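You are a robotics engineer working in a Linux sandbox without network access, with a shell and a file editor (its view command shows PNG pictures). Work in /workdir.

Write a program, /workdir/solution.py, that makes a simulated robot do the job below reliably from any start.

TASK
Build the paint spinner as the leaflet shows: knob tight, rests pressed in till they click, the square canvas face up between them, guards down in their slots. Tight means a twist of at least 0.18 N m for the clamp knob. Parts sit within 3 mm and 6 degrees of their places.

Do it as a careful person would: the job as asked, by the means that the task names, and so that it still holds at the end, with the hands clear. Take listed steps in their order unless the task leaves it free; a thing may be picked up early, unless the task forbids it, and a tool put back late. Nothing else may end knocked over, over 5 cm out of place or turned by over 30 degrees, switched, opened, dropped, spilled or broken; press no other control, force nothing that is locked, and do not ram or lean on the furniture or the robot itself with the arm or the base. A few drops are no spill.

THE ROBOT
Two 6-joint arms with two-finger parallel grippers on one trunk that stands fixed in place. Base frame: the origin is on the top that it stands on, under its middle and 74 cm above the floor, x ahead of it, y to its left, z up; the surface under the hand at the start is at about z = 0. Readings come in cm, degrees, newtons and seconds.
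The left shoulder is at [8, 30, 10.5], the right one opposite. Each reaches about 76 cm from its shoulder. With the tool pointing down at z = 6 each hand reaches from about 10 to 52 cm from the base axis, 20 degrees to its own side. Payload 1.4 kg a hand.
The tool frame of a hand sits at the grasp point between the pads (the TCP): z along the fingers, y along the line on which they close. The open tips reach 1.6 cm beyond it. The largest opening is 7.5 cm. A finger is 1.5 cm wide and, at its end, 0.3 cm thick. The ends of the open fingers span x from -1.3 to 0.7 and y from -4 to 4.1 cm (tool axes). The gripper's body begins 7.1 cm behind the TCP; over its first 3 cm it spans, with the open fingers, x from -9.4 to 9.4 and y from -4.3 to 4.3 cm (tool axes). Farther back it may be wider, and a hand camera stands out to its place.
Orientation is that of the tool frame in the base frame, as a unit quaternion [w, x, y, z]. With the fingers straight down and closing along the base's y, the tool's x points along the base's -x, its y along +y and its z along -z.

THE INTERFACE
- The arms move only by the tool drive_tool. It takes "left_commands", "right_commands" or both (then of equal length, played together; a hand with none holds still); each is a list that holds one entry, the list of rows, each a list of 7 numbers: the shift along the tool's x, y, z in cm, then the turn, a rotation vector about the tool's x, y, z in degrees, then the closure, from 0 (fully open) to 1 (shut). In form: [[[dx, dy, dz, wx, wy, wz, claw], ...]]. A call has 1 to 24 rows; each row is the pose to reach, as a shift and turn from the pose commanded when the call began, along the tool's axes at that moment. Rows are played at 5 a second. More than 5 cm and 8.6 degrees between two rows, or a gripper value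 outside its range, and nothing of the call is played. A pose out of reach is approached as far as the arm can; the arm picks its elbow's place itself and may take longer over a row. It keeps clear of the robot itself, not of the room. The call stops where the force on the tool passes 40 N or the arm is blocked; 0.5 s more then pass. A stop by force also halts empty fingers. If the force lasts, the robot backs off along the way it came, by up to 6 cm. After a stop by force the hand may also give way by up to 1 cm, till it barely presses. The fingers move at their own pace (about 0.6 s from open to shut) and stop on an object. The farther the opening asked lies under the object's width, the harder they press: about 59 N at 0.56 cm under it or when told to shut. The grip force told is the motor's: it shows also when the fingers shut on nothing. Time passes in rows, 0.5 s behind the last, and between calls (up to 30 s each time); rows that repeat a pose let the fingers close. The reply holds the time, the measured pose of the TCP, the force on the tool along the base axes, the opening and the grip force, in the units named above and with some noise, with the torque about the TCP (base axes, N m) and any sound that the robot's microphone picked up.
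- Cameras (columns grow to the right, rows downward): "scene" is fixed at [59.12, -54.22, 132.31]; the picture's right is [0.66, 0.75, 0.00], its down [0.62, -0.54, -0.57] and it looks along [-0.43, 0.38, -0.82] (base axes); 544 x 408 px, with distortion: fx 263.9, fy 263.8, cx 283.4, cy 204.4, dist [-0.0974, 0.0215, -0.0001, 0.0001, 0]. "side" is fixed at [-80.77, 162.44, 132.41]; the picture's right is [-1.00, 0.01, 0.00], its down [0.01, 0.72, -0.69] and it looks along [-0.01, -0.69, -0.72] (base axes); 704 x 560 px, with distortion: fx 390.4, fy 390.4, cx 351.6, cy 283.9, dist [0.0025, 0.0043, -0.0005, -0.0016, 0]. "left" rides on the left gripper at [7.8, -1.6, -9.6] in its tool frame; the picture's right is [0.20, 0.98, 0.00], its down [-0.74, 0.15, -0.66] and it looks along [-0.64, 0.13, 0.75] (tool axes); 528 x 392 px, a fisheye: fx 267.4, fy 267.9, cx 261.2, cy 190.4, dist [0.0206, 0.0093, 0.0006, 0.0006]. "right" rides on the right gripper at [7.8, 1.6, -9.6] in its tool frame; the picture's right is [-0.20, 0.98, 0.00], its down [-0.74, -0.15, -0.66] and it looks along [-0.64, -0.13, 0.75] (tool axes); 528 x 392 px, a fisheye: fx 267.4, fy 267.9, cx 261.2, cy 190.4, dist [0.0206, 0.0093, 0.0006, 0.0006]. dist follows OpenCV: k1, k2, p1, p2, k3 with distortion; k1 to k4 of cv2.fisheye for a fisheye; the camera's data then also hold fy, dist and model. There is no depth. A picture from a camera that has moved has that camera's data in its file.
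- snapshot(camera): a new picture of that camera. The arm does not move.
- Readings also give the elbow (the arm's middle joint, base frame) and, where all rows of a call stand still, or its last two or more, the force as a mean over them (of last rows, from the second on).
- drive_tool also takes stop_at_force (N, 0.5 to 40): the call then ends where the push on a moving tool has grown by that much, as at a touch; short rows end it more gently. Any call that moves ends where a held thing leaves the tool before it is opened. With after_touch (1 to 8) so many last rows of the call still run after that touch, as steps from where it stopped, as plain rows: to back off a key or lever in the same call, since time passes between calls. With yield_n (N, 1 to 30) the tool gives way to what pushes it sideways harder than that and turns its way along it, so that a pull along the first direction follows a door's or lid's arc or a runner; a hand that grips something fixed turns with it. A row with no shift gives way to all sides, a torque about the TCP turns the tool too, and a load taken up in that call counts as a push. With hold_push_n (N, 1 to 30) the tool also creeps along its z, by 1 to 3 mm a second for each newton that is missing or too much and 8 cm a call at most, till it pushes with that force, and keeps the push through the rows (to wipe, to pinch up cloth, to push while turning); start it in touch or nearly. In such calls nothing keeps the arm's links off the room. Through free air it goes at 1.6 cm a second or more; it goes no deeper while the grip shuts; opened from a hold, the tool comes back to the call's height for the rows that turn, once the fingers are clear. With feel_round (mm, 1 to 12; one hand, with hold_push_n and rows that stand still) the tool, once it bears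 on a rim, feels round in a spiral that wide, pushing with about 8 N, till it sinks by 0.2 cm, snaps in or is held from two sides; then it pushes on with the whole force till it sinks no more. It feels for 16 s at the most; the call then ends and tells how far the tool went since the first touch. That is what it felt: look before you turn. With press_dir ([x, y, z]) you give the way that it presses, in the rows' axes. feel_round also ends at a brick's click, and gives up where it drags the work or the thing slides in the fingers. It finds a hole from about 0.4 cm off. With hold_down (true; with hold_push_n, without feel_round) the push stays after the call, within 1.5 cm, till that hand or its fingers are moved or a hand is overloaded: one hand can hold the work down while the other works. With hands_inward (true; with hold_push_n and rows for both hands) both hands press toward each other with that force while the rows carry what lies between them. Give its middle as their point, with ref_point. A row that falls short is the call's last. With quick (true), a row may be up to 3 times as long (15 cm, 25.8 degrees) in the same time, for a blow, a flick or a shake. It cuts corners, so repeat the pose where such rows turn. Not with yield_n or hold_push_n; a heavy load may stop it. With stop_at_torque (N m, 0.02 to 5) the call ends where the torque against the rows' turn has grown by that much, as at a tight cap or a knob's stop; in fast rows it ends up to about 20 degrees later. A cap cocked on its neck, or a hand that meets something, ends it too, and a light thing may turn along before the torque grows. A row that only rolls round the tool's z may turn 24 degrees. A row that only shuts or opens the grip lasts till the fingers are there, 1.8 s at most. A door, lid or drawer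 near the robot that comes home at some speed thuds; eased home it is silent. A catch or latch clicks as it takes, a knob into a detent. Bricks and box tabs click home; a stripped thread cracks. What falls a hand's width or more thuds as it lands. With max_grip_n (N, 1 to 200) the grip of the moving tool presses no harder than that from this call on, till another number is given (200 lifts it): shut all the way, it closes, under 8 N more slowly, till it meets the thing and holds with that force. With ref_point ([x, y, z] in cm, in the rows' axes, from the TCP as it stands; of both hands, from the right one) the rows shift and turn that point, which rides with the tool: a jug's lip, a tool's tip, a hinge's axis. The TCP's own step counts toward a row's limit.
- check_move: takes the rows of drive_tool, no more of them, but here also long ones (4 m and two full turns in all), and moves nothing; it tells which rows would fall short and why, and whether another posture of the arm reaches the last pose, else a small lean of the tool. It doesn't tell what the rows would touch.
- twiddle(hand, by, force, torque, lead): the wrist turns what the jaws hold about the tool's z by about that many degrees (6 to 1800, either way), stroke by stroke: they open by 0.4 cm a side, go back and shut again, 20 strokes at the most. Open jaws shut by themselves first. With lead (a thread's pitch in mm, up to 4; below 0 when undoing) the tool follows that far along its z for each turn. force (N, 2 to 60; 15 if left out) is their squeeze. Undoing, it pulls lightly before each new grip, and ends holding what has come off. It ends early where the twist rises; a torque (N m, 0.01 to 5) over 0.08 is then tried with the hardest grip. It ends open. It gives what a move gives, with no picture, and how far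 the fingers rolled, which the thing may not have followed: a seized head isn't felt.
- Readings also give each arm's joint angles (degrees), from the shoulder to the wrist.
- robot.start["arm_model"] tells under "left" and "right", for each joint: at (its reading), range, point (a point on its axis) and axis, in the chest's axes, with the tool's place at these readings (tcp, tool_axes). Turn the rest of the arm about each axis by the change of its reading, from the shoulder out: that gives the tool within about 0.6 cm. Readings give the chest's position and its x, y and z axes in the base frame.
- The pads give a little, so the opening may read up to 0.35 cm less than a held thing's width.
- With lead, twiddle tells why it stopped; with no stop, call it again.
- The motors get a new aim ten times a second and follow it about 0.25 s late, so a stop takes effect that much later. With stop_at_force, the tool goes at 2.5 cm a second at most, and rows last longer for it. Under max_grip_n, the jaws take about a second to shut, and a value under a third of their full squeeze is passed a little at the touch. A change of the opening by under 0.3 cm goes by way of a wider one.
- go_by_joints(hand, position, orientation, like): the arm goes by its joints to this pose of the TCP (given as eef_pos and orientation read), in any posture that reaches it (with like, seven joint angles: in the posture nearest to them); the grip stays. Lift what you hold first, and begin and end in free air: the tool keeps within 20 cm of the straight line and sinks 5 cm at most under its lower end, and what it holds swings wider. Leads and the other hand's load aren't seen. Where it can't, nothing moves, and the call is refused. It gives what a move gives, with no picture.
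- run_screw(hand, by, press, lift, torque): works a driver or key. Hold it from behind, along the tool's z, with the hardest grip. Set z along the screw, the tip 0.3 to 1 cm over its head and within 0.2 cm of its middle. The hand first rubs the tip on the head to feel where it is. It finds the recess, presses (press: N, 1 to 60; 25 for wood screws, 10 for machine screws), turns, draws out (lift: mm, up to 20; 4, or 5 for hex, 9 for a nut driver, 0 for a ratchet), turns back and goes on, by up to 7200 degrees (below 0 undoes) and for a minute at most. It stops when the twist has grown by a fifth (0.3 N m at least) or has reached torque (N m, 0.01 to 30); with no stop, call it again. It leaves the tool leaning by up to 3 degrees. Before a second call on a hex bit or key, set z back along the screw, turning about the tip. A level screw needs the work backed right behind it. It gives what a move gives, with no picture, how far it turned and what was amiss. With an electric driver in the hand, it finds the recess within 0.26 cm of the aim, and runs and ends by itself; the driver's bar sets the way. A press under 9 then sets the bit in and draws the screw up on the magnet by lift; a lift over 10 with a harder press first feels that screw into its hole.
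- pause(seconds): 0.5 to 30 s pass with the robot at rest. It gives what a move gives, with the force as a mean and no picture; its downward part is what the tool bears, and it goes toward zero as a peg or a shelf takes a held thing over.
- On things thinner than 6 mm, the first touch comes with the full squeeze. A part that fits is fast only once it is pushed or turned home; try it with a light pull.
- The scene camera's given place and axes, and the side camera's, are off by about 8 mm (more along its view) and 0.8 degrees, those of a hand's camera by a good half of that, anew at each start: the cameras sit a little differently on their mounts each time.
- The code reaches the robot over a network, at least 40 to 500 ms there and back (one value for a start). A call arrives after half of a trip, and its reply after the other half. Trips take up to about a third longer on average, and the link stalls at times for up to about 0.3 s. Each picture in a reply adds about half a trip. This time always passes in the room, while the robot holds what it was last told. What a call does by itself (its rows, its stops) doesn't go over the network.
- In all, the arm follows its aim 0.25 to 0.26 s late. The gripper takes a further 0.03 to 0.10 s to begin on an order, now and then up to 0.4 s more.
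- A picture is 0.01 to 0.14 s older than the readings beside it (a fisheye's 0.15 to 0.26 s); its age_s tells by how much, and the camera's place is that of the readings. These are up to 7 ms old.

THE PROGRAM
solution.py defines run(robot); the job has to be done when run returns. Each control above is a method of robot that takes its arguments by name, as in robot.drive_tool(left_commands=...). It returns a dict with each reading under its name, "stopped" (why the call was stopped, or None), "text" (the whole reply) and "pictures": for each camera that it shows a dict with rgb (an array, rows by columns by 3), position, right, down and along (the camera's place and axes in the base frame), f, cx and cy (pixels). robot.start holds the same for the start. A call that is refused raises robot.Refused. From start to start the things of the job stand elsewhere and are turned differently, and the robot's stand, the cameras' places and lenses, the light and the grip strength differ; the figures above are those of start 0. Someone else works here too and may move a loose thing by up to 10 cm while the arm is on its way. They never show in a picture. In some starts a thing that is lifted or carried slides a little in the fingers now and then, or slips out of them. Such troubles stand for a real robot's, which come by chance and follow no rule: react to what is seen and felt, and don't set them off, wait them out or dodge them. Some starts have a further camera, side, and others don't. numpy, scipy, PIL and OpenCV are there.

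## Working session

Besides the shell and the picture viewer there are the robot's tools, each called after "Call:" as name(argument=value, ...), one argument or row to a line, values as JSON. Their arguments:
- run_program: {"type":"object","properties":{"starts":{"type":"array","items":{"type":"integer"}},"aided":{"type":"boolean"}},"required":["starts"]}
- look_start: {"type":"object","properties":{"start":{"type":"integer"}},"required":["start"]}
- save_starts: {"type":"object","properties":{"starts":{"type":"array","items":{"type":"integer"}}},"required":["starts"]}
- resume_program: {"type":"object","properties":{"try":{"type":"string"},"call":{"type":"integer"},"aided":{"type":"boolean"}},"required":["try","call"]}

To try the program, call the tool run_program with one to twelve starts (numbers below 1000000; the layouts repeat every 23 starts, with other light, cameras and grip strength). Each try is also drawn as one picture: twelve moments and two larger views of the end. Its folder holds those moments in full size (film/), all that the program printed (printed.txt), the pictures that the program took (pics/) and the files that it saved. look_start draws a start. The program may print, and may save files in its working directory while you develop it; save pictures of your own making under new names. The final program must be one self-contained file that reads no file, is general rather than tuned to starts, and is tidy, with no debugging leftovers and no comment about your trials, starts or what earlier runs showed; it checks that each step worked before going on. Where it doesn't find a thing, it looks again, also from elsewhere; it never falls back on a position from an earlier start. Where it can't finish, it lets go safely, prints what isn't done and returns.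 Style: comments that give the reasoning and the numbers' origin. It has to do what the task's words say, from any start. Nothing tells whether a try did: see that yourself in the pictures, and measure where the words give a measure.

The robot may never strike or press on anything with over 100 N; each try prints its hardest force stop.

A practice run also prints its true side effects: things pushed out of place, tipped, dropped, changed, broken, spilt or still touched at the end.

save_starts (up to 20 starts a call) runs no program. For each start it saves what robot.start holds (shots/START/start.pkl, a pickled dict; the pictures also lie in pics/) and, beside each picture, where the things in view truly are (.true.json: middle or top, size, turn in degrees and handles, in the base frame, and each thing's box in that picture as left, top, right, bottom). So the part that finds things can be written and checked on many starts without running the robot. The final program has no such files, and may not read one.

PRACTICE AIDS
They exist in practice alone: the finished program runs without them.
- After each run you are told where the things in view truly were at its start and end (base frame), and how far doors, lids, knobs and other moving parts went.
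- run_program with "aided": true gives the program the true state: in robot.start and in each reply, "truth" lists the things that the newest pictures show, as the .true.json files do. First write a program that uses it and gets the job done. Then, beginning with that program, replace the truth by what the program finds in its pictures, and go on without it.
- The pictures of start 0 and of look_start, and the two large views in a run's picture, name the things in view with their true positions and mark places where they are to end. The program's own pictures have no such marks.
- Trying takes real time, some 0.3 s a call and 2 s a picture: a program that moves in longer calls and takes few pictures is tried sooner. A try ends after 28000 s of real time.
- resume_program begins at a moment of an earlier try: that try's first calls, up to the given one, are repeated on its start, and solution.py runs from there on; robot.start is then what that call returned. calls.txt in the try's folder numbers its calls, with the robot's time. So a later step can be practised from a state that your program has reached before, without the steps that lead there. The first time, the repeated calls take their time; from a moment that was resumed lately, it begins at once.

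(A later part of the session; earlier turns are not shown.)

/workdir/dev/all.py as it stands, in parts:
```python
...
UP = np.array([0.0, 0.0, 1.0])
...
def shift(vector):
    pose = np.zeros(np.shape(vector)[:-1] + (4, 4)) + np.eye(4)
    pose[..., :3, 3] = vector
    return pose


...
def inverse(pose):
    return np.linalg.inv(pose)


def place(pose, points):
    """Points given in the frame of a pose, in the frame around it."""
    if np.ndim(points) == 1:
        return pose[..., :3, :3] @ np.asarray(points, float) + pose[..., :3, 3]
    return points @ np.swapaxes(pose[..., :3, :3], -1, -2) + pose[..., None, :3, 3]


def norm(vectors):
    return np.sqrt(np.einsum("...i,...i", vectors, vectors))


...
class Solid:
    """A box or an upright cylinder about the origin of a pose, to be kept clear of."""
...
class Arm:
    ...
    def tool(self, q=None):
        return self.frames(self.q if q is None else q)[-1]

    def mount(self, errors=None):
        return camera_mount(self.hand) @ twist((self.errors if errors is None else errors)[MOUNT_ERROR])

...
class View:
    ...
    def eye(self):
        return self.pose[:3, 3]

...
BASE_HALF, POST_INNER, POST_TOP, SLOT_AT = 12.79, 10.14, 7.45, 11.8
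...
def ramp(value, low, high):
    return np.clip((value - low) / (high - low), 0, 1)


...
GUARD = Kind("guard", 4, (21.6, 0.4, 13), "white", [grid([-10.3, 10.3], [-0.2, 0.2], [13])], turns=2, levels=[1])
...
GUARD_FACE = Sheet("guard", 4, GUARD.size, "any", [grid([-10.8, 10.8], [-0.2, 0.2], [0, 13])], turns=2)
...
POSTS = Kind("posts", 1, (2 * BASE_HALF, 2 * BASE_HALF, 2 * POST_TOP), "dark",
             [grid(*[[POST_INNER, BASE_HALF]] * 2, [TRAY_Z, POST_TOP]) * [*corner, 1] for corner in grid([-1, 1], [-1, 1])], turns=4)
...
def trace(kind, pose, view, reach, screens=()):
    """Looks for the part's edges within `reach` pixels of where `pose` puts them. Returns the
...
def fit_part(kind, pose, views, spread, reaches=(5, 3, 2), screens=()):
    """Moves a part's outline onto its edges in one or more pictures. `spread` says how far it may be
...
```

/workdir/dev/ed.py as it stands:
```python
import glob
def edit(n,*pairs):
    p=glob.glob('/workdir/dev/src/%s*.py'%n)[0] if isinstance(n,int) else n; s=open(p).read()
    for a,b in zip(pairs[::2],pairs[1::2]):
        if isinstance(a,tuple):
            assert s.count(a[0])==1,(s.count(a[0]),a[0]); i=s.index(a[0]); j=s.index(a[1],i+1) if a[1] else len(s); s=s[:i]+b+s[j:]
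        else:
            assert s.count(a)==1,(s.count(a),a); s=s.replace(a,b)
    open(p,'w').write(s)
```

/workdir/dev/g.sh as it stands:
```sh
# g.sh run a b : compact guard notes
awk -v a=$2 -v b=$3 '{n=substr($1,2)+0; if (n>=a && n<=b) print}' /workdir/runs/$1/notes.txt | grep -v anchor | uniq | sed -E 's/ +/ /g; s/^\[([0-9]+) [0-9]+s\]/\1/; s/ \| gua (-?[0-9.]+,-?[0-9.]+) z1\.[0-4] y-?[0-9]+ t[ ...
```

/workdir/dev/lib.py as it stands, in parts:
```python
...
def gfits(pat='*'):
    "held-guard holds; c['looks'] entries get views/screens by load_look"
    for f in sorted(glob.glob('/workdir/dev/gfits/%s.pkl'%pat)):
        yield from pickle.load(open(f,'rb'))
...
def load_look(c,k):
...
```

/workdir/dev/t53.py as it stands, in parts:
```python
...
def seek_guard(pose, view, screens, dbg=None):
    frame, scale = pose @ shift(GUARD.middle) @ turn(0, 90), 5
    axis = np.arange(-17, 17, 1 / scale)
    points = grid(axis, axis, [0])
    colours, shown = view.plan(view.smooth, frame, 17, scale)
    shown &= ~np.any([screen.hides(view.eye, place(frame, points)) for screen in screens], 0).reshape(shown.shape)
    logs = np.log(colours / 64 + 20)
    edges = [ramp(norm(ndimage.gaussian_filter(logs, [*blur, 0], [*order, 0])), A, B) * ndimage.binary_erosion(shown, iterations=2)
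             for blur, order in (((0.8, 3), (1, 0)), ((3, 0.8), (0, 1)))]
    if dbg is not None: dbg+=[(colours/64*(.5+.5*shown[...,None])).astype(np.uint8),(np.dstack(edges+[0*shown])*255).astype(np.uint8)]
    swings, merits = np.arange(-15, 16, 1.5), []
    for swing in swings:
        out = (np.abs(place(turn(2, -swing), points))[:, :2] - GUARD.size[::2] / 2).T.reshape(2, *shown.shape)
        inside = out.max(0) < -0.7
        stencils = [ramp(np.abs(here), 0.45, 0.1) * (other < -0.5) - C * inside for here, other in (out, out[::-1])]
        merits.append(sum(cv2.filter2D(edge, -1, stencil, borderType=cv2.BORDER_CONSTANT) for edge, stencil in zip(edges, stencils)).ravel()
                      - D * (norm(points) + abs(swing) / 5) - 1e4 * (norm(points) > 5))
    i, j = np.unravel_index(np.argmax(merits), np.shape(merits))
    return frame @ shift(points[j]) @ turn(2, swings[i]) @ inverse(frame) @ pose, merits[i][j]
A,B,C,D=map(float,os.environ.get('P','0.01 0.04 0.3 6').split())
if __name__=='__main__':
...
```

View /workdir/dev/a.png

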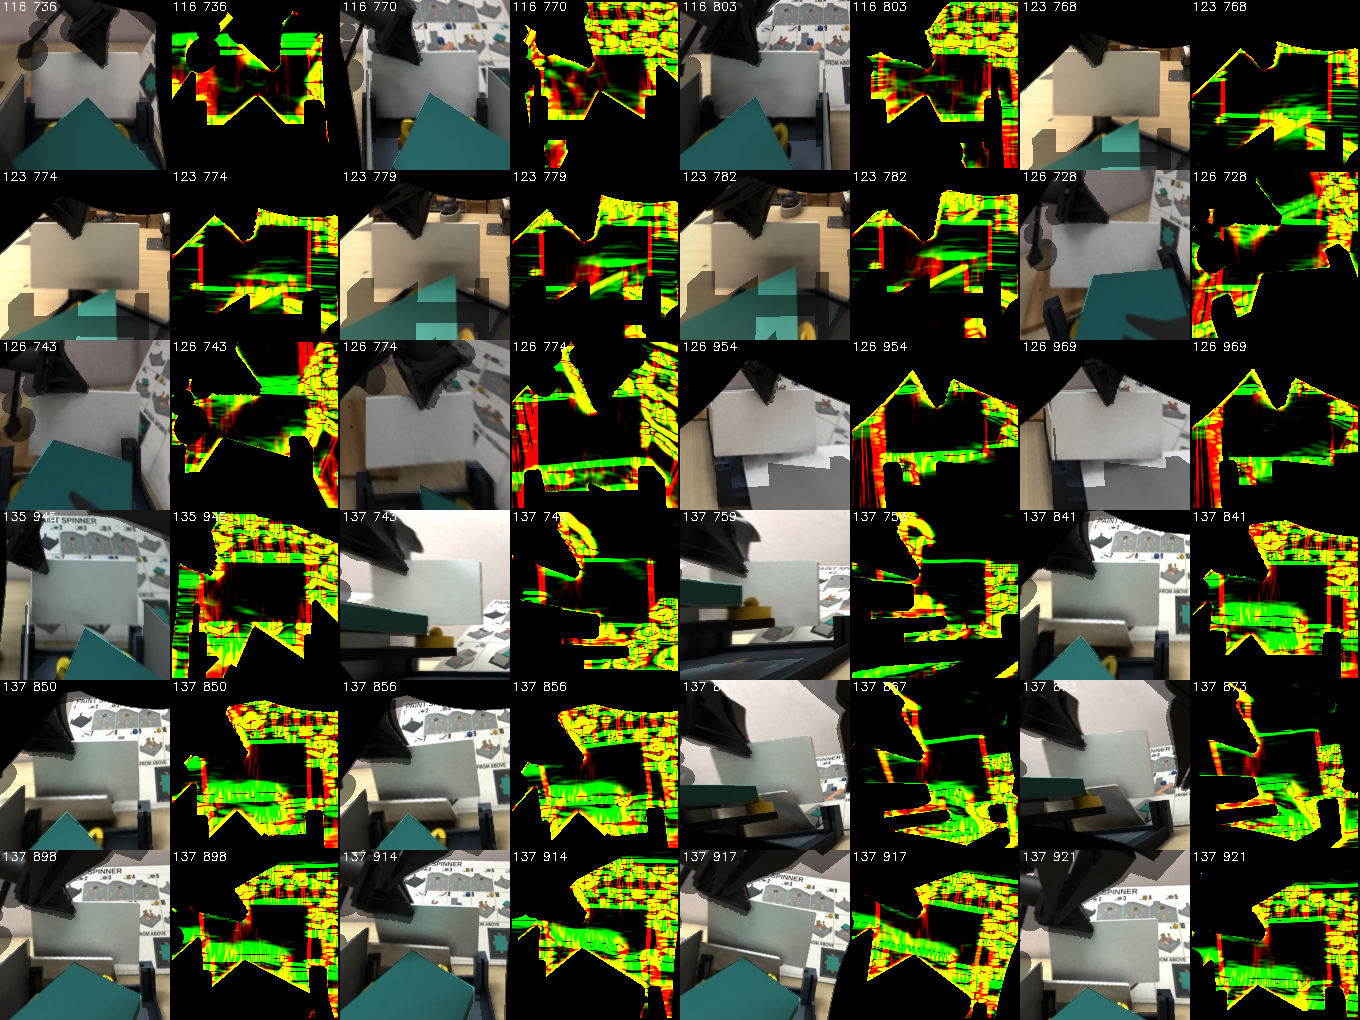

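```bash
cd /workdir/dev && python3 - <<'E'
from ed import edit
edit('t53.py',("    logs = np.log","    if dbg is"),'''    logs, edges = np.log(colours / 64 + 20), []
    for way in np.eye(2, dtype=int):
        slope = norm(ndimage.gaussian_filter(logs, [*(1.5 - 0.7 * way), 0], [*way, 0]))
        crest = ndimage.white_tophat(slope, 1 + 8 * way) * (slope > 0.6 * ndimage.maximum_filter(slope, 1 + 4 * way))
        edges.append(ramp(crest, A, B) * ndimage.binary_erosion(shown, iterations=2))
''',"'0.01 0.04 0.3 6'","'0.006 0.025 0.3 10'")
E
(python3 t53.py '02[345]*' > /tmp/a.txt 2>&1 &); python3 t53.py '028*'; sleep 8; cat /tmp/a.txt
```

```text
028_start118 770 4 809 m402 s0.46 [-0.2 -0.5 -0. ] t1/1 1
028_start123 752 22 768 m402 s0.60 [ 5.9 -2.6  0.2] t0/1 | 774 m323 s0.55 [ 5.9 -2.7  0.2] t0/1 | 779 m143 s0.61 [ 6.  -2.7  0.1] t0/0 4
028_start126 638 15 663 m322 s0.36 [-0.   0.5  0.5] t8/8 1
028_start126 760 6 774 m320 s0.42 [ 0.5 -0.6 -0.6] t0/1 1
028_start126 907 12 954 m309 s0.44 [-0.8 -0.   0.5] t1/2 1
028_start135 899 13 945 m346 s0.42 [ 0.2 -0.5  0.3] t0/2 1
028_start137 691 10 743 m289 s0.45 [ 0.7 -0.4 -0.3] t2/2 | 759 m160 s0.38 [ 0.5 -0.2  0.1] t2/2 2
028_start137 822 13 841 m150 s0.34 [ 0.2 -0.4  2.3] t3/5 | 850 m92 s0.27 [ 0.2 -0.7  3. ] t1/6 | 856 m40 s0.23 [ 0.2 -0.6  4.2] t3/6 12
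191 [[0.1, 0.35, 0.73], [0.12, 0.45, 1.33], [0.12, 0.47, 3.14]] 0.23911666870117188
023_start31 78 12 131 m265 s0.49 [-1.4 -0.3  0. ] t0/2 1
023_start41 156 12 202 m27 s0.26 [-0.4 -0.2 -0.7] t3/9 | 226 m488 s0.33 [0.1 0.2 0.7] t34/33 2
023_start48 120 7 148 m27 s0.57 [0.6 0.  0.5] t1/1 | 157 m18 s0.23 [2.8 0.3 1.1] t22/36 | 164 m33 s0.36 [ 3.2 -0.   1.5] t14/1 5
023_start48 191 4 216 m46 s0.60 [0.5 0.  0.2] t0/1 | 233 m7 s0.20 [ 3.2 -0.1  2.3] t6/13 2
023_start48 247 5 283 m35 s0.32 [-1.4 -0.1  0.9] t12/4 | 290 m33 s0.43 [-0.9 -1.8  0.9] t8/3 2
023_start53 173 12 191 m0 s0.54 [3.  0.4 0.2] t2/1 | 198 m0 s0.52 [ 2.9  0.2 -0.2] t1/1 | 204 m0 s0.46 [ 3.3  0.3 -0.4] t0/0 12
023_start53 279 2 294 m0 s0.47 [ 3.4  0.1 -0.5] t5/4 | 301 m0 s0.42 [ 3.9  0.3 -1. ] t2/7 2
024_start70 684 4 712 m-19 s0.41 [-0.3 -0.2  4.7] t1/2 1
024_start70 719 6 771 m375 s0.52 [-0.2  0.5  0.7] t1/1 | 774 m307 s0.50 [-0.3  0.5  0.7] t1/1 2
025_start102 769 4 800 m75 s0.41 [ 4.2  0.1 -0.1] t1/2 1
025_start104 788 4 803 m387 s0.39 [ 0.7 -0.2  0.1] t2/2 | 819 m433 s0.52 [ 0.5 -0.2 -0. ] t0/1 | 822 m424 s0.50 [ 0.5 -0.1 -0.1] t0/1 3
025_start92 810 8 833 m378 s0.32 [ 0.7 -0.3  0.2] t6/6 | 840 m489 s0.40 [ 0.6 -0.2  0.1] t0/1 | 850 m569 s0.33 [ 0.6 -0.2  0.1] t1/1 7
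201 [[0.11, 2.95, 5.43], [0.1, 0.28, 0.43], [0.13, 0.66, 2.1]] 0.3068082332611084
```

View /workdir/dev/a.png

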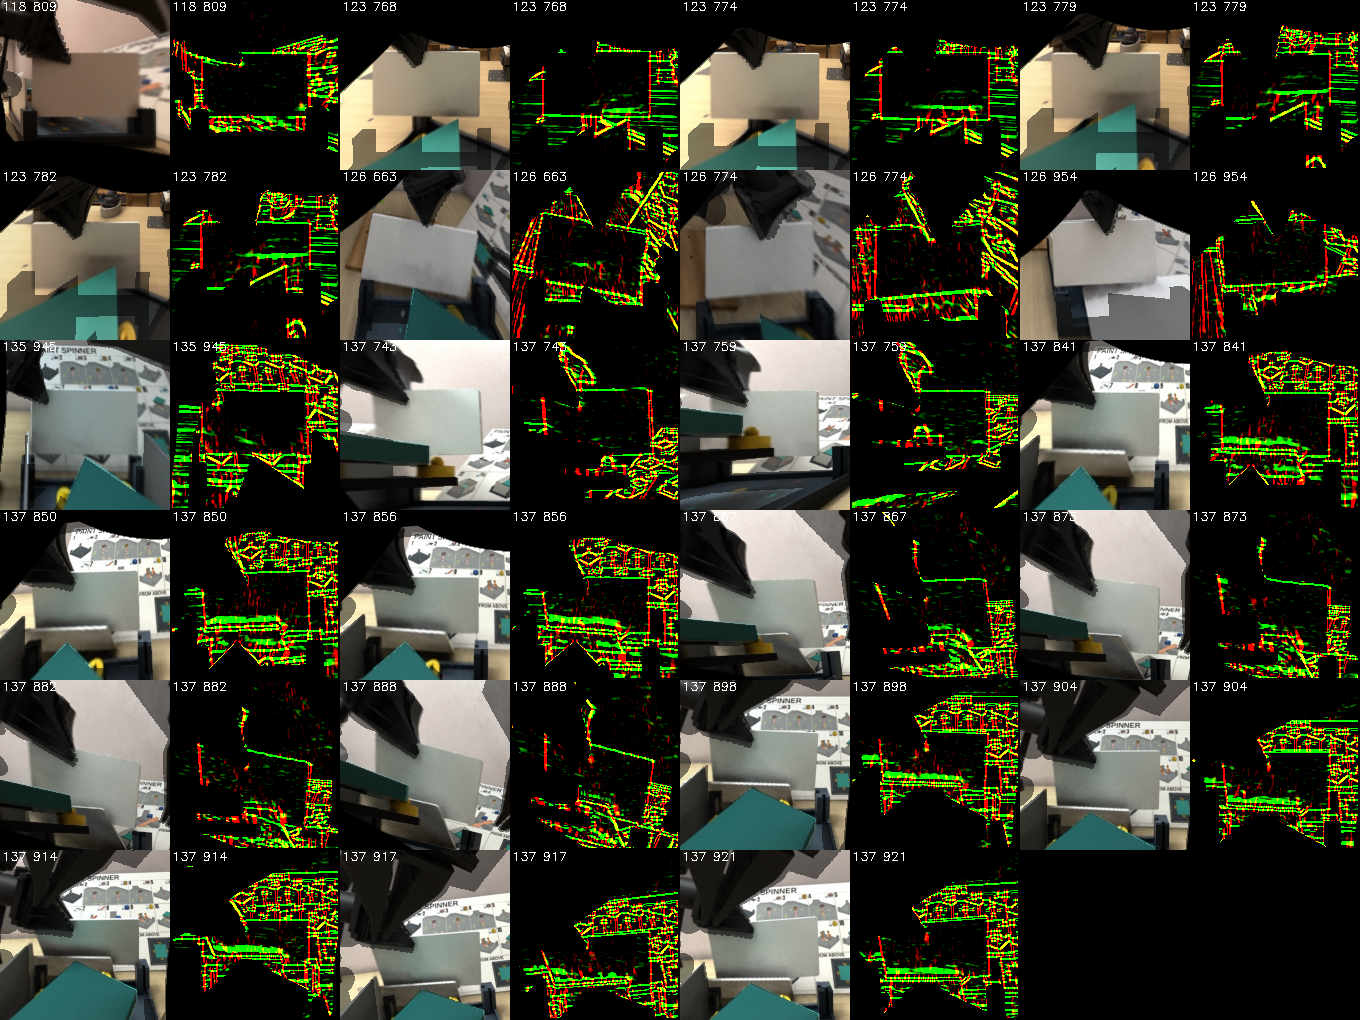

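```bash
cd /workdir/dev && cat > t54.py <<'E'
__name__='x'; exec(open('t53.py').read())
import re
CACHE='/tmp/g54.pkl'; C_=pickle.load(open(CACHE,'rb')) if os.path.exists(CACHE) else {}
R={}
def report(tag,pose,k,c,score):
    e=(place(pose,GUARD.middle)-k['true'][0])@pose[:3,:3]; R.setdefault(tag,[]).append((*e,score)); return '%s %s %.2f'%(tag,e.round(1),score)
for pat in ('024*','025*','028*'):
  for c in gfits(pat):
    if (c['run'][9:],c['n']) in (('123',752),('137',822),('126',907)): continue
    cam=None
    for k in c['looks'][:2]:
        V,S=load_look(c,k); a=V[0].arm
        if cam is None: cam=inverse(a.mount())@c['in_tool']
        key=c['run'],k['n']
        if key not in C_: C_[key]=seek_guard(V[0].pose@cam,V[1],S)
        start,m=C_[key]
        pose,score=fit_part(GUARD_FACE,start,V,[0.4,0.25,0.4,0.7,2,0.7],(8,5,3,2),S); cam=inverse(V[0].pose)@pose
        if k['true'] is None or k['true'][0][2]<14.3: continue
        o=[report('a',pose,k,c,score)]; d0=[v.doubt for v in V]
        for v in V:
            if v.doubt>.2: v.doubt=.4
        o.append(report('b',*fit_part(GUARD_FACE,start,V,[0.4,0.35,0.4,0.7,2,0.7],(8,5,3,2),S)[:1],k,c,0))
        v=V[1]; Sc=[Solid(pose@shift(GUARD.middle),GUARD.size/2+.1)]+[s for s in S if not (hasattr(s,'half') and abs(s.half[2]*2-POST_TOP)<.01 or hasattr(s,'half') and abs(s.half[2]*2-2.7)<.01)]
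        shown=(trace(POSTS,k['base'],v,1,Sc) or [0])[-1]; seen,sc=fit_part(POSTS,k['base'],[v],[0.15,0.15,0.1,0.2,0.2,0.4],(5,3,2),Sc)
        if shown>.08 and sc>.5: v.pose=k['base']@inverse(seen)@v.pose; v.doubt=.05
        o.append(report('c',*fit_part(GUARD_FACE,start,V,[0.4,0.35,0.4,0.7,2,0.7],(8,5,3,2),S)[:1],k,c,0))
        p1,s1=fit_part(GUARD_FACE,start,V[1:],[0.4,0.35,0.4,0.7,2,0.7],(5,3,2),S); o.append(report('w',p1,k,c,s1))
        if np.abs([r[-1][:2] for r in R.values()]).max()>.4: print(c['run'][4:],k['n'],'m%d'%m,d0,'posts %.2f %.2f'%(shown,sc),*o)
pickle.dump(C_,open(CACHE,'wb'))
for t,E in R.items(): print(t,len(E),np.percentile(np.abs(E)[:,:3],[50,90,97],axis=0).T.round(2).tolist())
print(np.percentile([m for _,m in C_.values()],[0,2,5,10,50]))
E
python3 t54.py
```

```text
start70 745 m463 [0.08, 0.08] posts 0.85 0.62 a [0.  0.2 0.3] 0.53 b [0.  0.2 0.3] 0.00 c [0.  0.3 0.4] 0.00 w [-0.   0.5  0.6] 0.56
start104 803 m387 [0.08, 0.08] posts 0.52 0.53 a [ 0.7 -0.2  0.1] 0.39 b [ 0.7 -0.2  0.1] 0.00 c [ 0.6 -0.2  0.1] 0.00 w [ 0.7 -0.3  0.2] 0.24
start104 810 m457 [0.08, 0.04] posts 0.47 0.56 a [ 0.4 -0.1 -0.1] 0.43 b [ 0.4 -0.1 -0.1] 0.00 c [ 0.3 -0.1 -0.1] 0.00 w [ 0.5 -0.3  0.1] 0.33
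start92 833 m378 [0.08, 0.08] posts 0.53 0.62 a [ 0.7 -0.3  0.2] 0.32 b [ 0.7 -0.3  0.2] 0.00 c [ 0.6 -0.3  0.2] 0.00 w [ 0.7 -0.6  0.2] 0.18
start92 840 m489 [0.08, 0.08] posts 0.48 0.61 a [ 0.6 -0.2  0.1] 0.40 b [ 0.6 -0.2  0.1] 0.00 c [ 0.5 -0.3  0.1] 0.00 w [ 0.6 -0.4  0.1] 0.27
start117 739 m340 [0.08, 0.08] posts 0.49 0.56 a [0.1 0.1 0.2] 0.41 b [0.1 0.1 0.2] 0.00 c [0.1 0.1 0.2] 0.00 w [-0.5  0.5  0.3] 0.65
start118 800 m503 [0.22, 0.08] posts 0.56 0.66 a [-0.1 -0.4 -0. ] 0.48 b [-0.1 -0.4 -0. ] 0.00 c [-0.2 -0.5 -0. ] 0.00 w [-0.1 -0.4 -0. ] 0.57
start126 774 m320 [0.08, 0.08] posts 0.89 0.66 a [ 0.5 -0.6 -0.6] 0.42 b [ 0.5 -0.6 -0.6] 0.00 c [ 0.4 -0.5 -0.5] 0.00 w [ 0.2 -0.  -0.1] 0.53
start135 801 m356 [0.08, 0.08] posts 0.29 0.83 a [ 0.2 -0.1  0.2] 0.63 b [ 0.2 -0.1  0.2] 0.00 c [ 0.2 -0.1  0.2] 0.00 w [ 0.1 -0.5  0.3] 0.32
start137 708 m293 [0.22, 0.04] posts 0.56 0.80 a [ 0.1 -0.1 -0.3] 0.37 b [ 0.1 -0.1 -0.3] 0.00 c [ 0.1 -0.3 -0.1] 0.00 w [-0.2 -0.4  0. ] 0.22
a 89 [[0.07, 0.23, 0.53], [0.09, 0.2, 0.26], [0.11, 0.23, 0.32]]
b 89 [[0.07, 0.23, 0.53], [0.09, 0.21, 0.26], [0.11, 0.22, 0.32]]
c 89 [[0.08, 0.25, 0.42], [0.09, 0.25, 0.31], [0.1, 0.24, 0.35]]
w 89 [[0.1, 0.26, 0.55], [0.12, 0.36, 0.49], [0.1, 0.34, 0.4]]
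[202.49 217.05 238.24 259.05 377.49]
```

```bash
cd /workdir/dev && sh g.sh 028_start135 858 1000 | grep -v " sight " | head -75
```

```text
865 gripped 0.32 [-0.06 0. -0.05 -0. 0.12 -0. ]
872 held guard 0.48 [-0.16 -0.11 0.11 0.17 -0.76 -0.04] (12.01 0.60 10.10 t0.7 y-89.2) | gua 12.0,0.7 z10.2 y-89 t1
877 held guard 0.63 [-0.01 0.03 -0. 0.03 -1.1 -0.04] (12.01 -0.05 8.66 t1.1 y-90.2) | gua 12.0,0.2 z8.7 y-90 t1
882 slide 5.55 (11.72 0.04 6.75 t0.5 y-89.6) F6,-2,1 | gua 11.8,0.1 z6.4 y-89 t2
882 lag [-0.1 -0.1] F6,-2,1 
883 slide 4.75 (11.69 0.08 5.92 t0.7 y-89.5) F7,-2,1 | gua 11.8,0.1 z5.6 y-89 t2
883 lag [-0.11 -0.15] F7,-2,1 
885 held guard 0.42 [ 0.29 -0.16 -0.11 -0.1 -0.54 -0.18] (11.54 -0.19 5.78 t0.8 y-89.7) | gua 11.8,0.1 z5.6 y-89 t2
886 lag [-0.04 0.02] F6,-3,1 
888 held guard 0.38 [-3.66 -0.22 0.53 -0.11 4.44 1.99] (11.51 3.62 4.97 t4.3 y-88.1) | gua 11.8,0.1 z4.3 y-90 t2
888 TROUBLE OutOfReach("a straight move leaves the left arm's reach") 
893 stopped: stopped in row 7 (left hand): the force on the tool changed by as much as was asked; the commanded pose now lies on the row's line, as fa
893 slide -0.25 (10.57 22.75 4.31 t3.9 y-8.8) F0,0,-2
899 guards (2, 1, 3, 7) (2, 1, 3, 0) 1
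899 == guard 100 left 7.46 [ 0.87 0. -0.5 ] [-5.12 0. 11.68] 2.6 (11.80 -0.00 1.30 t0.0 y-90.0)
907 gripped 0.36 [ 0.01 0. -0.06 0. -0.09 0. ]
912 held guard 0.56 [ 3.71 -0.09 0.53 0.13 -1.54 -0.12] (11.89 -3.51 10.32 t0.9 y-89.5) | gua 11.8,-3.4 z10.3 y-89 t1
918 held guard 0.63 [-0.07 -0.04 -0.03 -0.03 0.79 -0.03] (12.15 -0.06 8.98 t0.8 y-90.4) | gua 12.1,-0.0 z8.9 y-90 t1
923 slide 5.55 (11.57 0.05 6.35 t0.3 y-89.8) F5,-1,0 | gua 11.7,0.1 z6.3 y-89 t0
923 lag [-0.46 -0.53] F5,-1,0 
924 slide 4.75 (11.57 0.07 5.60 t0.3 y-89.9) F5,-1,0 | gua 11.7,0.2 z5.6 y-89 t0
924 lag [-0.41 -0.48] F5,-1,0 
926 held guard 0.33 [-0.35 -0.36 -0.09 -1.29 2.69 1.84] (11.19 0.42 5.53 t2.8 y-88.1) | gua 11.7,0.2 z5.6 y-89 t0
929 held guard 0.41 [ 3.03 0.3 -0.07 1.45 -0.04 0.34] (11.54 -2.82 10.75 t2.1 y-87.8) | gua 11.5,0.2 z10.8 y-89 t1
935 held guard 0.45 [-2.86 -0.07 0.55 0.79 -1.07 -0.48] (12.12 2.98 9.43 t1.9 y-90.6) | gua 12.3,3.2 z8.7 y-92 t2
940 slide 5.55 (11.84 -0.21 7.99 t1.5 y-89.9) F2,3,11 | gua 12.2,0.2 z7.5 y-91 t3
940 lag [0.91 1.38] F2,3,11 
941 lag [0.25 0.73] F5,-2,3 
945 held guard 0.45 [-0.3 0.08 0.14 0.13 0.72 0.36] (10.94 0.45 9.46 t0.8 y-89.8) | gua 11.7,0.2 z8.8 y-91 t2
951 held guard 0.48 [ 0.15 -0.12 -0.32 -0.01 0.35 0.02] (12.24 -0.38 7.91 t0.7 y-90.1) | gua 12.7,-0.2 z7.4 y-91 t2
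956 slide 5.55 (11.98 -0.28 7.14 t0.9 y-89.9) F6,0,3 | gua 12.7,-0.1 z6.5 y-91 t3
956 lag [0.2 0.38] F6,0,3 
957 lag [0.03 0.36] F5,-2,3 
960 held guard 0.46 [ 0.29 -0.07 0.14 0.18 -0.28 -0.03] (11.40 -0.47 9.64 t1.1 y-90.1) | gua 11.8,-0.1 z8.8 y-92 t3
966 held guard 0.48 [-0.17 -0.08 -0.1 -0.88 0.51 0.12] (11.73 0.45 8.39 t0.8 y-90.0) | gua 12.2,0.6 z7.8 y-92 t2
971 slide 5.55 (11.69 -0.39 8.18 t2.4 y-89.8) F-3,3,8 | gua 12.4,0.6 z7.5 y-91 t4
971 lag [1.05 1.61] F-3,3,8 
972 lag [0.15 0.79] F6,-4,2 
976 held guard 0.47 [-0.2 0.46 -0.53 -0.81 0.81 -0.08] (11.84 0.56 8.60 t2.4 y-90.1) | gua 11.9,0.7 z8.5 y-92 t2
982 held guard 0.41 [ 1.16 -0.18 1.15 0.34 -5.33 -1.32] (10.94 -1.56 9.74 t4.6 y-91.2) | gua 11.7,-0.0 z8.6 y-91 t1
984 slide 5.55 (11.67 -0.43 7.92 t1.8 y-91.1) F3,1,9 | gua 12.2,0.7 z6.8 y-91 t2
984 lag [0.84 1.32] F3,1,9 
985 lag [0.83 1.52] F-3,1,3 
988 held guard 0.51 [-1.33 0.06 -0.93 -0.03 3.85 -0.85] (11.95 1.10 8.80 t2.8 y-91.5) | gua 12.1,1.0 z8.3 y-91 t3
993 held guard 0.51 [ 0.03 0.01 -0.06 0.21 0.19 0.04] (12.16 -0.17 8.49 t1.2 y-89.8) | gua 12.3,-0.0 z8.3 y-89 t1
996 slide 5.55 (11.38 -0.22 7.19 t1.1 y-90.2) F5,0,2 | gua 11.9,-0.0 z7.1 y-90 t1
996 lag [0.22 0.47] F5,0,2 
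997 lag [0.23 0.67] F4,-3,0 
999 TROUBLE Trouble('the guard does not go into its slots') 
```

```bash
cd /workdir/dev && cat > t55.py <<'E'
exec(open('lib.py').read())
for pat in ('023*','024*','025*','028*'):
  for c in gfits(pat):
    for k in c['looks'][:1]:
        V,S=load_look(c,k); a=V[0].arm; tool=V[0].pose@inverse(a.mount())
        if k['true'] is None: continue
        tr=(k['true'][0]-place(tool@c['in_tool'],GUARD.middle)); F=[]
        for s in (0,.6,1.2,1.8,2.4):
            p,sc=fit_part(GUARD_FACE,tool@c['in_tool']@shift(-s*UP),V[:1],[0.5,0.06,0.3,0.5,1,0.5],(8,5,3,2),S); F.append((sc,-(inverse(tool@c['in_tool'])@p)[2,3]))
        b=max(F)
        if abs(b[1])>.5 or tr[2]<-.7: print(c['run'],k['n'],'lean %d'%np.degrees(np.arccos(-c['holding'][2,2])),'true %.1f'%-tr[2],' '.join('%.2f/%.1f'%f for f in F))
E
python3 t55.py
```

```text
023_start48 133 lean 54 true -0.0 0.63/0.1 0.63/0.5 0.62/0.9 0.55/1.5 0.50/2.1
024_start70 739 lean 36 true 0.7 0.55/-0.1 0.60/0.6 0.61/0.6 0.45/1.7 0.45/1.8
025_start102 745 lean 54 true 0.3 0.65/0.3 0.67/0.5 0.66/0.9 0.59/1.5 0.52/2.4
025_start104 846 lean 54 true 0.5 0.65/0.7 0.66/0.9 0.66/1.1 0.53/1.7 0.45/2.4
025_start107 785 lean 72 true 0.2 0.71/0.4 0.70/0.6 0.71/0.7 0.64/1.0 0.37/2.0
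025_start99 677 lean 36 true 0.6 0.57/0.1 0.57/0.6 0.46/1.5 0.46/1.6 0.31/2.4
028_start117 739 lean 54 true -0.0 0.61/0.1 0.61/0.5 0.61/1.0 0.56/1.6 0.43/2.3
028_start117 772 lean 78 true -0.1 0.57/0.2 0.60/0.6 0.64/0.9 0.65/1.1 0.66/1.4
028_start118 739 lean 66 true 1.8 0.47/0.9 0.63/1.9 0.61/1.9 0.69/2.0 0.68/2.1
028_start123 606 lean 30 true 1.7 0.61/0.3 0.44/1.2 0.71/1.6 0.71/1.7 0.69/2.0
028_start126 657 lean 24 true 2.1 0.52/0.5 0.56/0.9 0.40/1.4 0.65/2.0 0.64/2.3
028_start126 820 lean 54 true 0.0 0.64/0.2 0.65/0.5 0.64/0.9 0.65/1.3 0.58/2.3
028_start135 832 lean 59 true -0.1 0.60/0.1 0.63/0.4 0.64/0.8 0.62/1.3 0.58/2.2
```

```bash
cd /workdir/dev && cat > t56.py <<'E'
import glob,re,collections,numpy as np
S=collections.defaultdict(list)
for f in sorted(glob.glob('/workdir/runs/02[458]_*/notes.txt')):
    L=open(f).read().split('\n'); first=False
    for l in L:
        if ' gripped ' in l and 'cross' not in l: first=True
        if first and re.search(r'\] held ',l) and 'held guard' not in l:
            first=False
            m=re.search(r'held (\D+) (\S+) \[(.*)\] \((\S+) (\S+) (\S+) t(\S+)',l); k=m[1]; sc=float(m[2]); x,y,z,t=map(float,m.groups()[3:]); d=np.array(m[3].split(),float)
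            T=[tuple(map(float,g)) for g in re.findall(r'\| \w+ (\S+),(\S+) z(\S+) y\S+ t(\d+)',l)]
            S[k].append(sc)
            if not T: continue
            z-=.9*(k=='rest')
            tx,ty,tz,tt=min(T,key=lambda g:(g[0]-x)**2+(g[1]-y)**2+(g[2]-z)**2)
            if np.hypot(tx-x,ty-y)>.55 or abs(tz-z)>.8 or np.linalg.norm(d[:3])>.7: print(f[14:-10],l.split()[0][1:],k,'s%.2f'%sc,'moved',d[:3].round(1),'err %.1f %.1f %.1f t%d/%d'%(tx-x,ty-y,tz-z,t,tt))
for k,v in S.items(): print(k,len(v),np.percentile(v,[0,10,50,90]).round(2))
E
python3 t56.py
```

```text
024_start70 291 black arm s0.48 moved [-0.   0.  -0.1] err 0.1 -0.1 -1.2 t4/6
024_start78 290 black arm s0.37 moved [-0.8  0.   0.3] err 0.0 -0.0 -0.2 t2/1
025_start102 579 rest s0.58 moved [0.1 0.  0. ] err -8.0 5.6 -3.3 t1/1
025_start103 760 rest s0.84 moved [-0. -0.  0.] err 0.4 -0.5 -0.0 t1/0
025_start104 678 rest s0.56 moved [ 0. -0. -0.] err -6.1 7.7 -3.4 t0/1
025_start107 244 black arm s0.40 moved [-0.  -0.   0.2] err 0.0 0.2 -2.1 t3/10
025_start95 597 rest s0.78 moved [ 0.3 -0.  -0.1] err -6.8 -8.2 -3.2 t2/1
025_start99 306 orange arm s0.94 moved [ 0.1  0.  -0.5] err -0.1 -0.0 -1.3 t8/9
028_start116 297 black arm s0.38 moved [ 0.   0.1 -0. ] err 0.2 -0.1 -1.8 t5/9
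028_start117 649 canvas s0.74 moved [-0.6  0.5  0.1] err 0.0 0.2 -0.3 t4/4
028_start118 552 rest s0.88 moved [-0.   0.1  0.1] err -9.4 -3.1 -3.6 t0/3
028_start120 460 rest s0.99 moved [0.1 0.1 0. ] err 8.0 5.5 -3.7 t0/1
028_start123 287 orange arm s0.94 moved [ 0.1 -0.  -0.3] err 0.0 -0.0 -0.8 t5/6
028_start126 475 rest s0.84 moved [-0.  -0.   0.1] err 3.6 9.2 -3.3 t1/0
028_start129 451 rest s0.92 moved [-0.   0.   0.1] err -9.4 1.0 -3.2 t2/3
028_start129 604 canvas s0.44 moved [-0.6 -0.   0.1] err -1.0 0.9 -0.5 t4/4
028_start131 486 rest s0.71 moved [-0. -0.  0.] err -9.3 1.6 -3.3 t1/1
028_start135 734 canvas s0.66 moved [-0.6  0.5 -0. ] err -0.1 0.0 -0.2 t5/2
bearing 62 [0.41 0.63 0.79 0.97]
spacer 32 [0.53 0.68 0.84 0.96]
hub 28 [0.45 0.51 0.57 0.61]
black arm 27 [0.37 0.44 0.64 0.79]
orange arm 27 [0.66 0.76 0.92 0.96]
knob 25 [0.48 0.61 0.72 0.83]
rest 80 [0.25 0.48 0.84 0.95]
canvas 16 [0.44 0.62 0.75 0.85]
```

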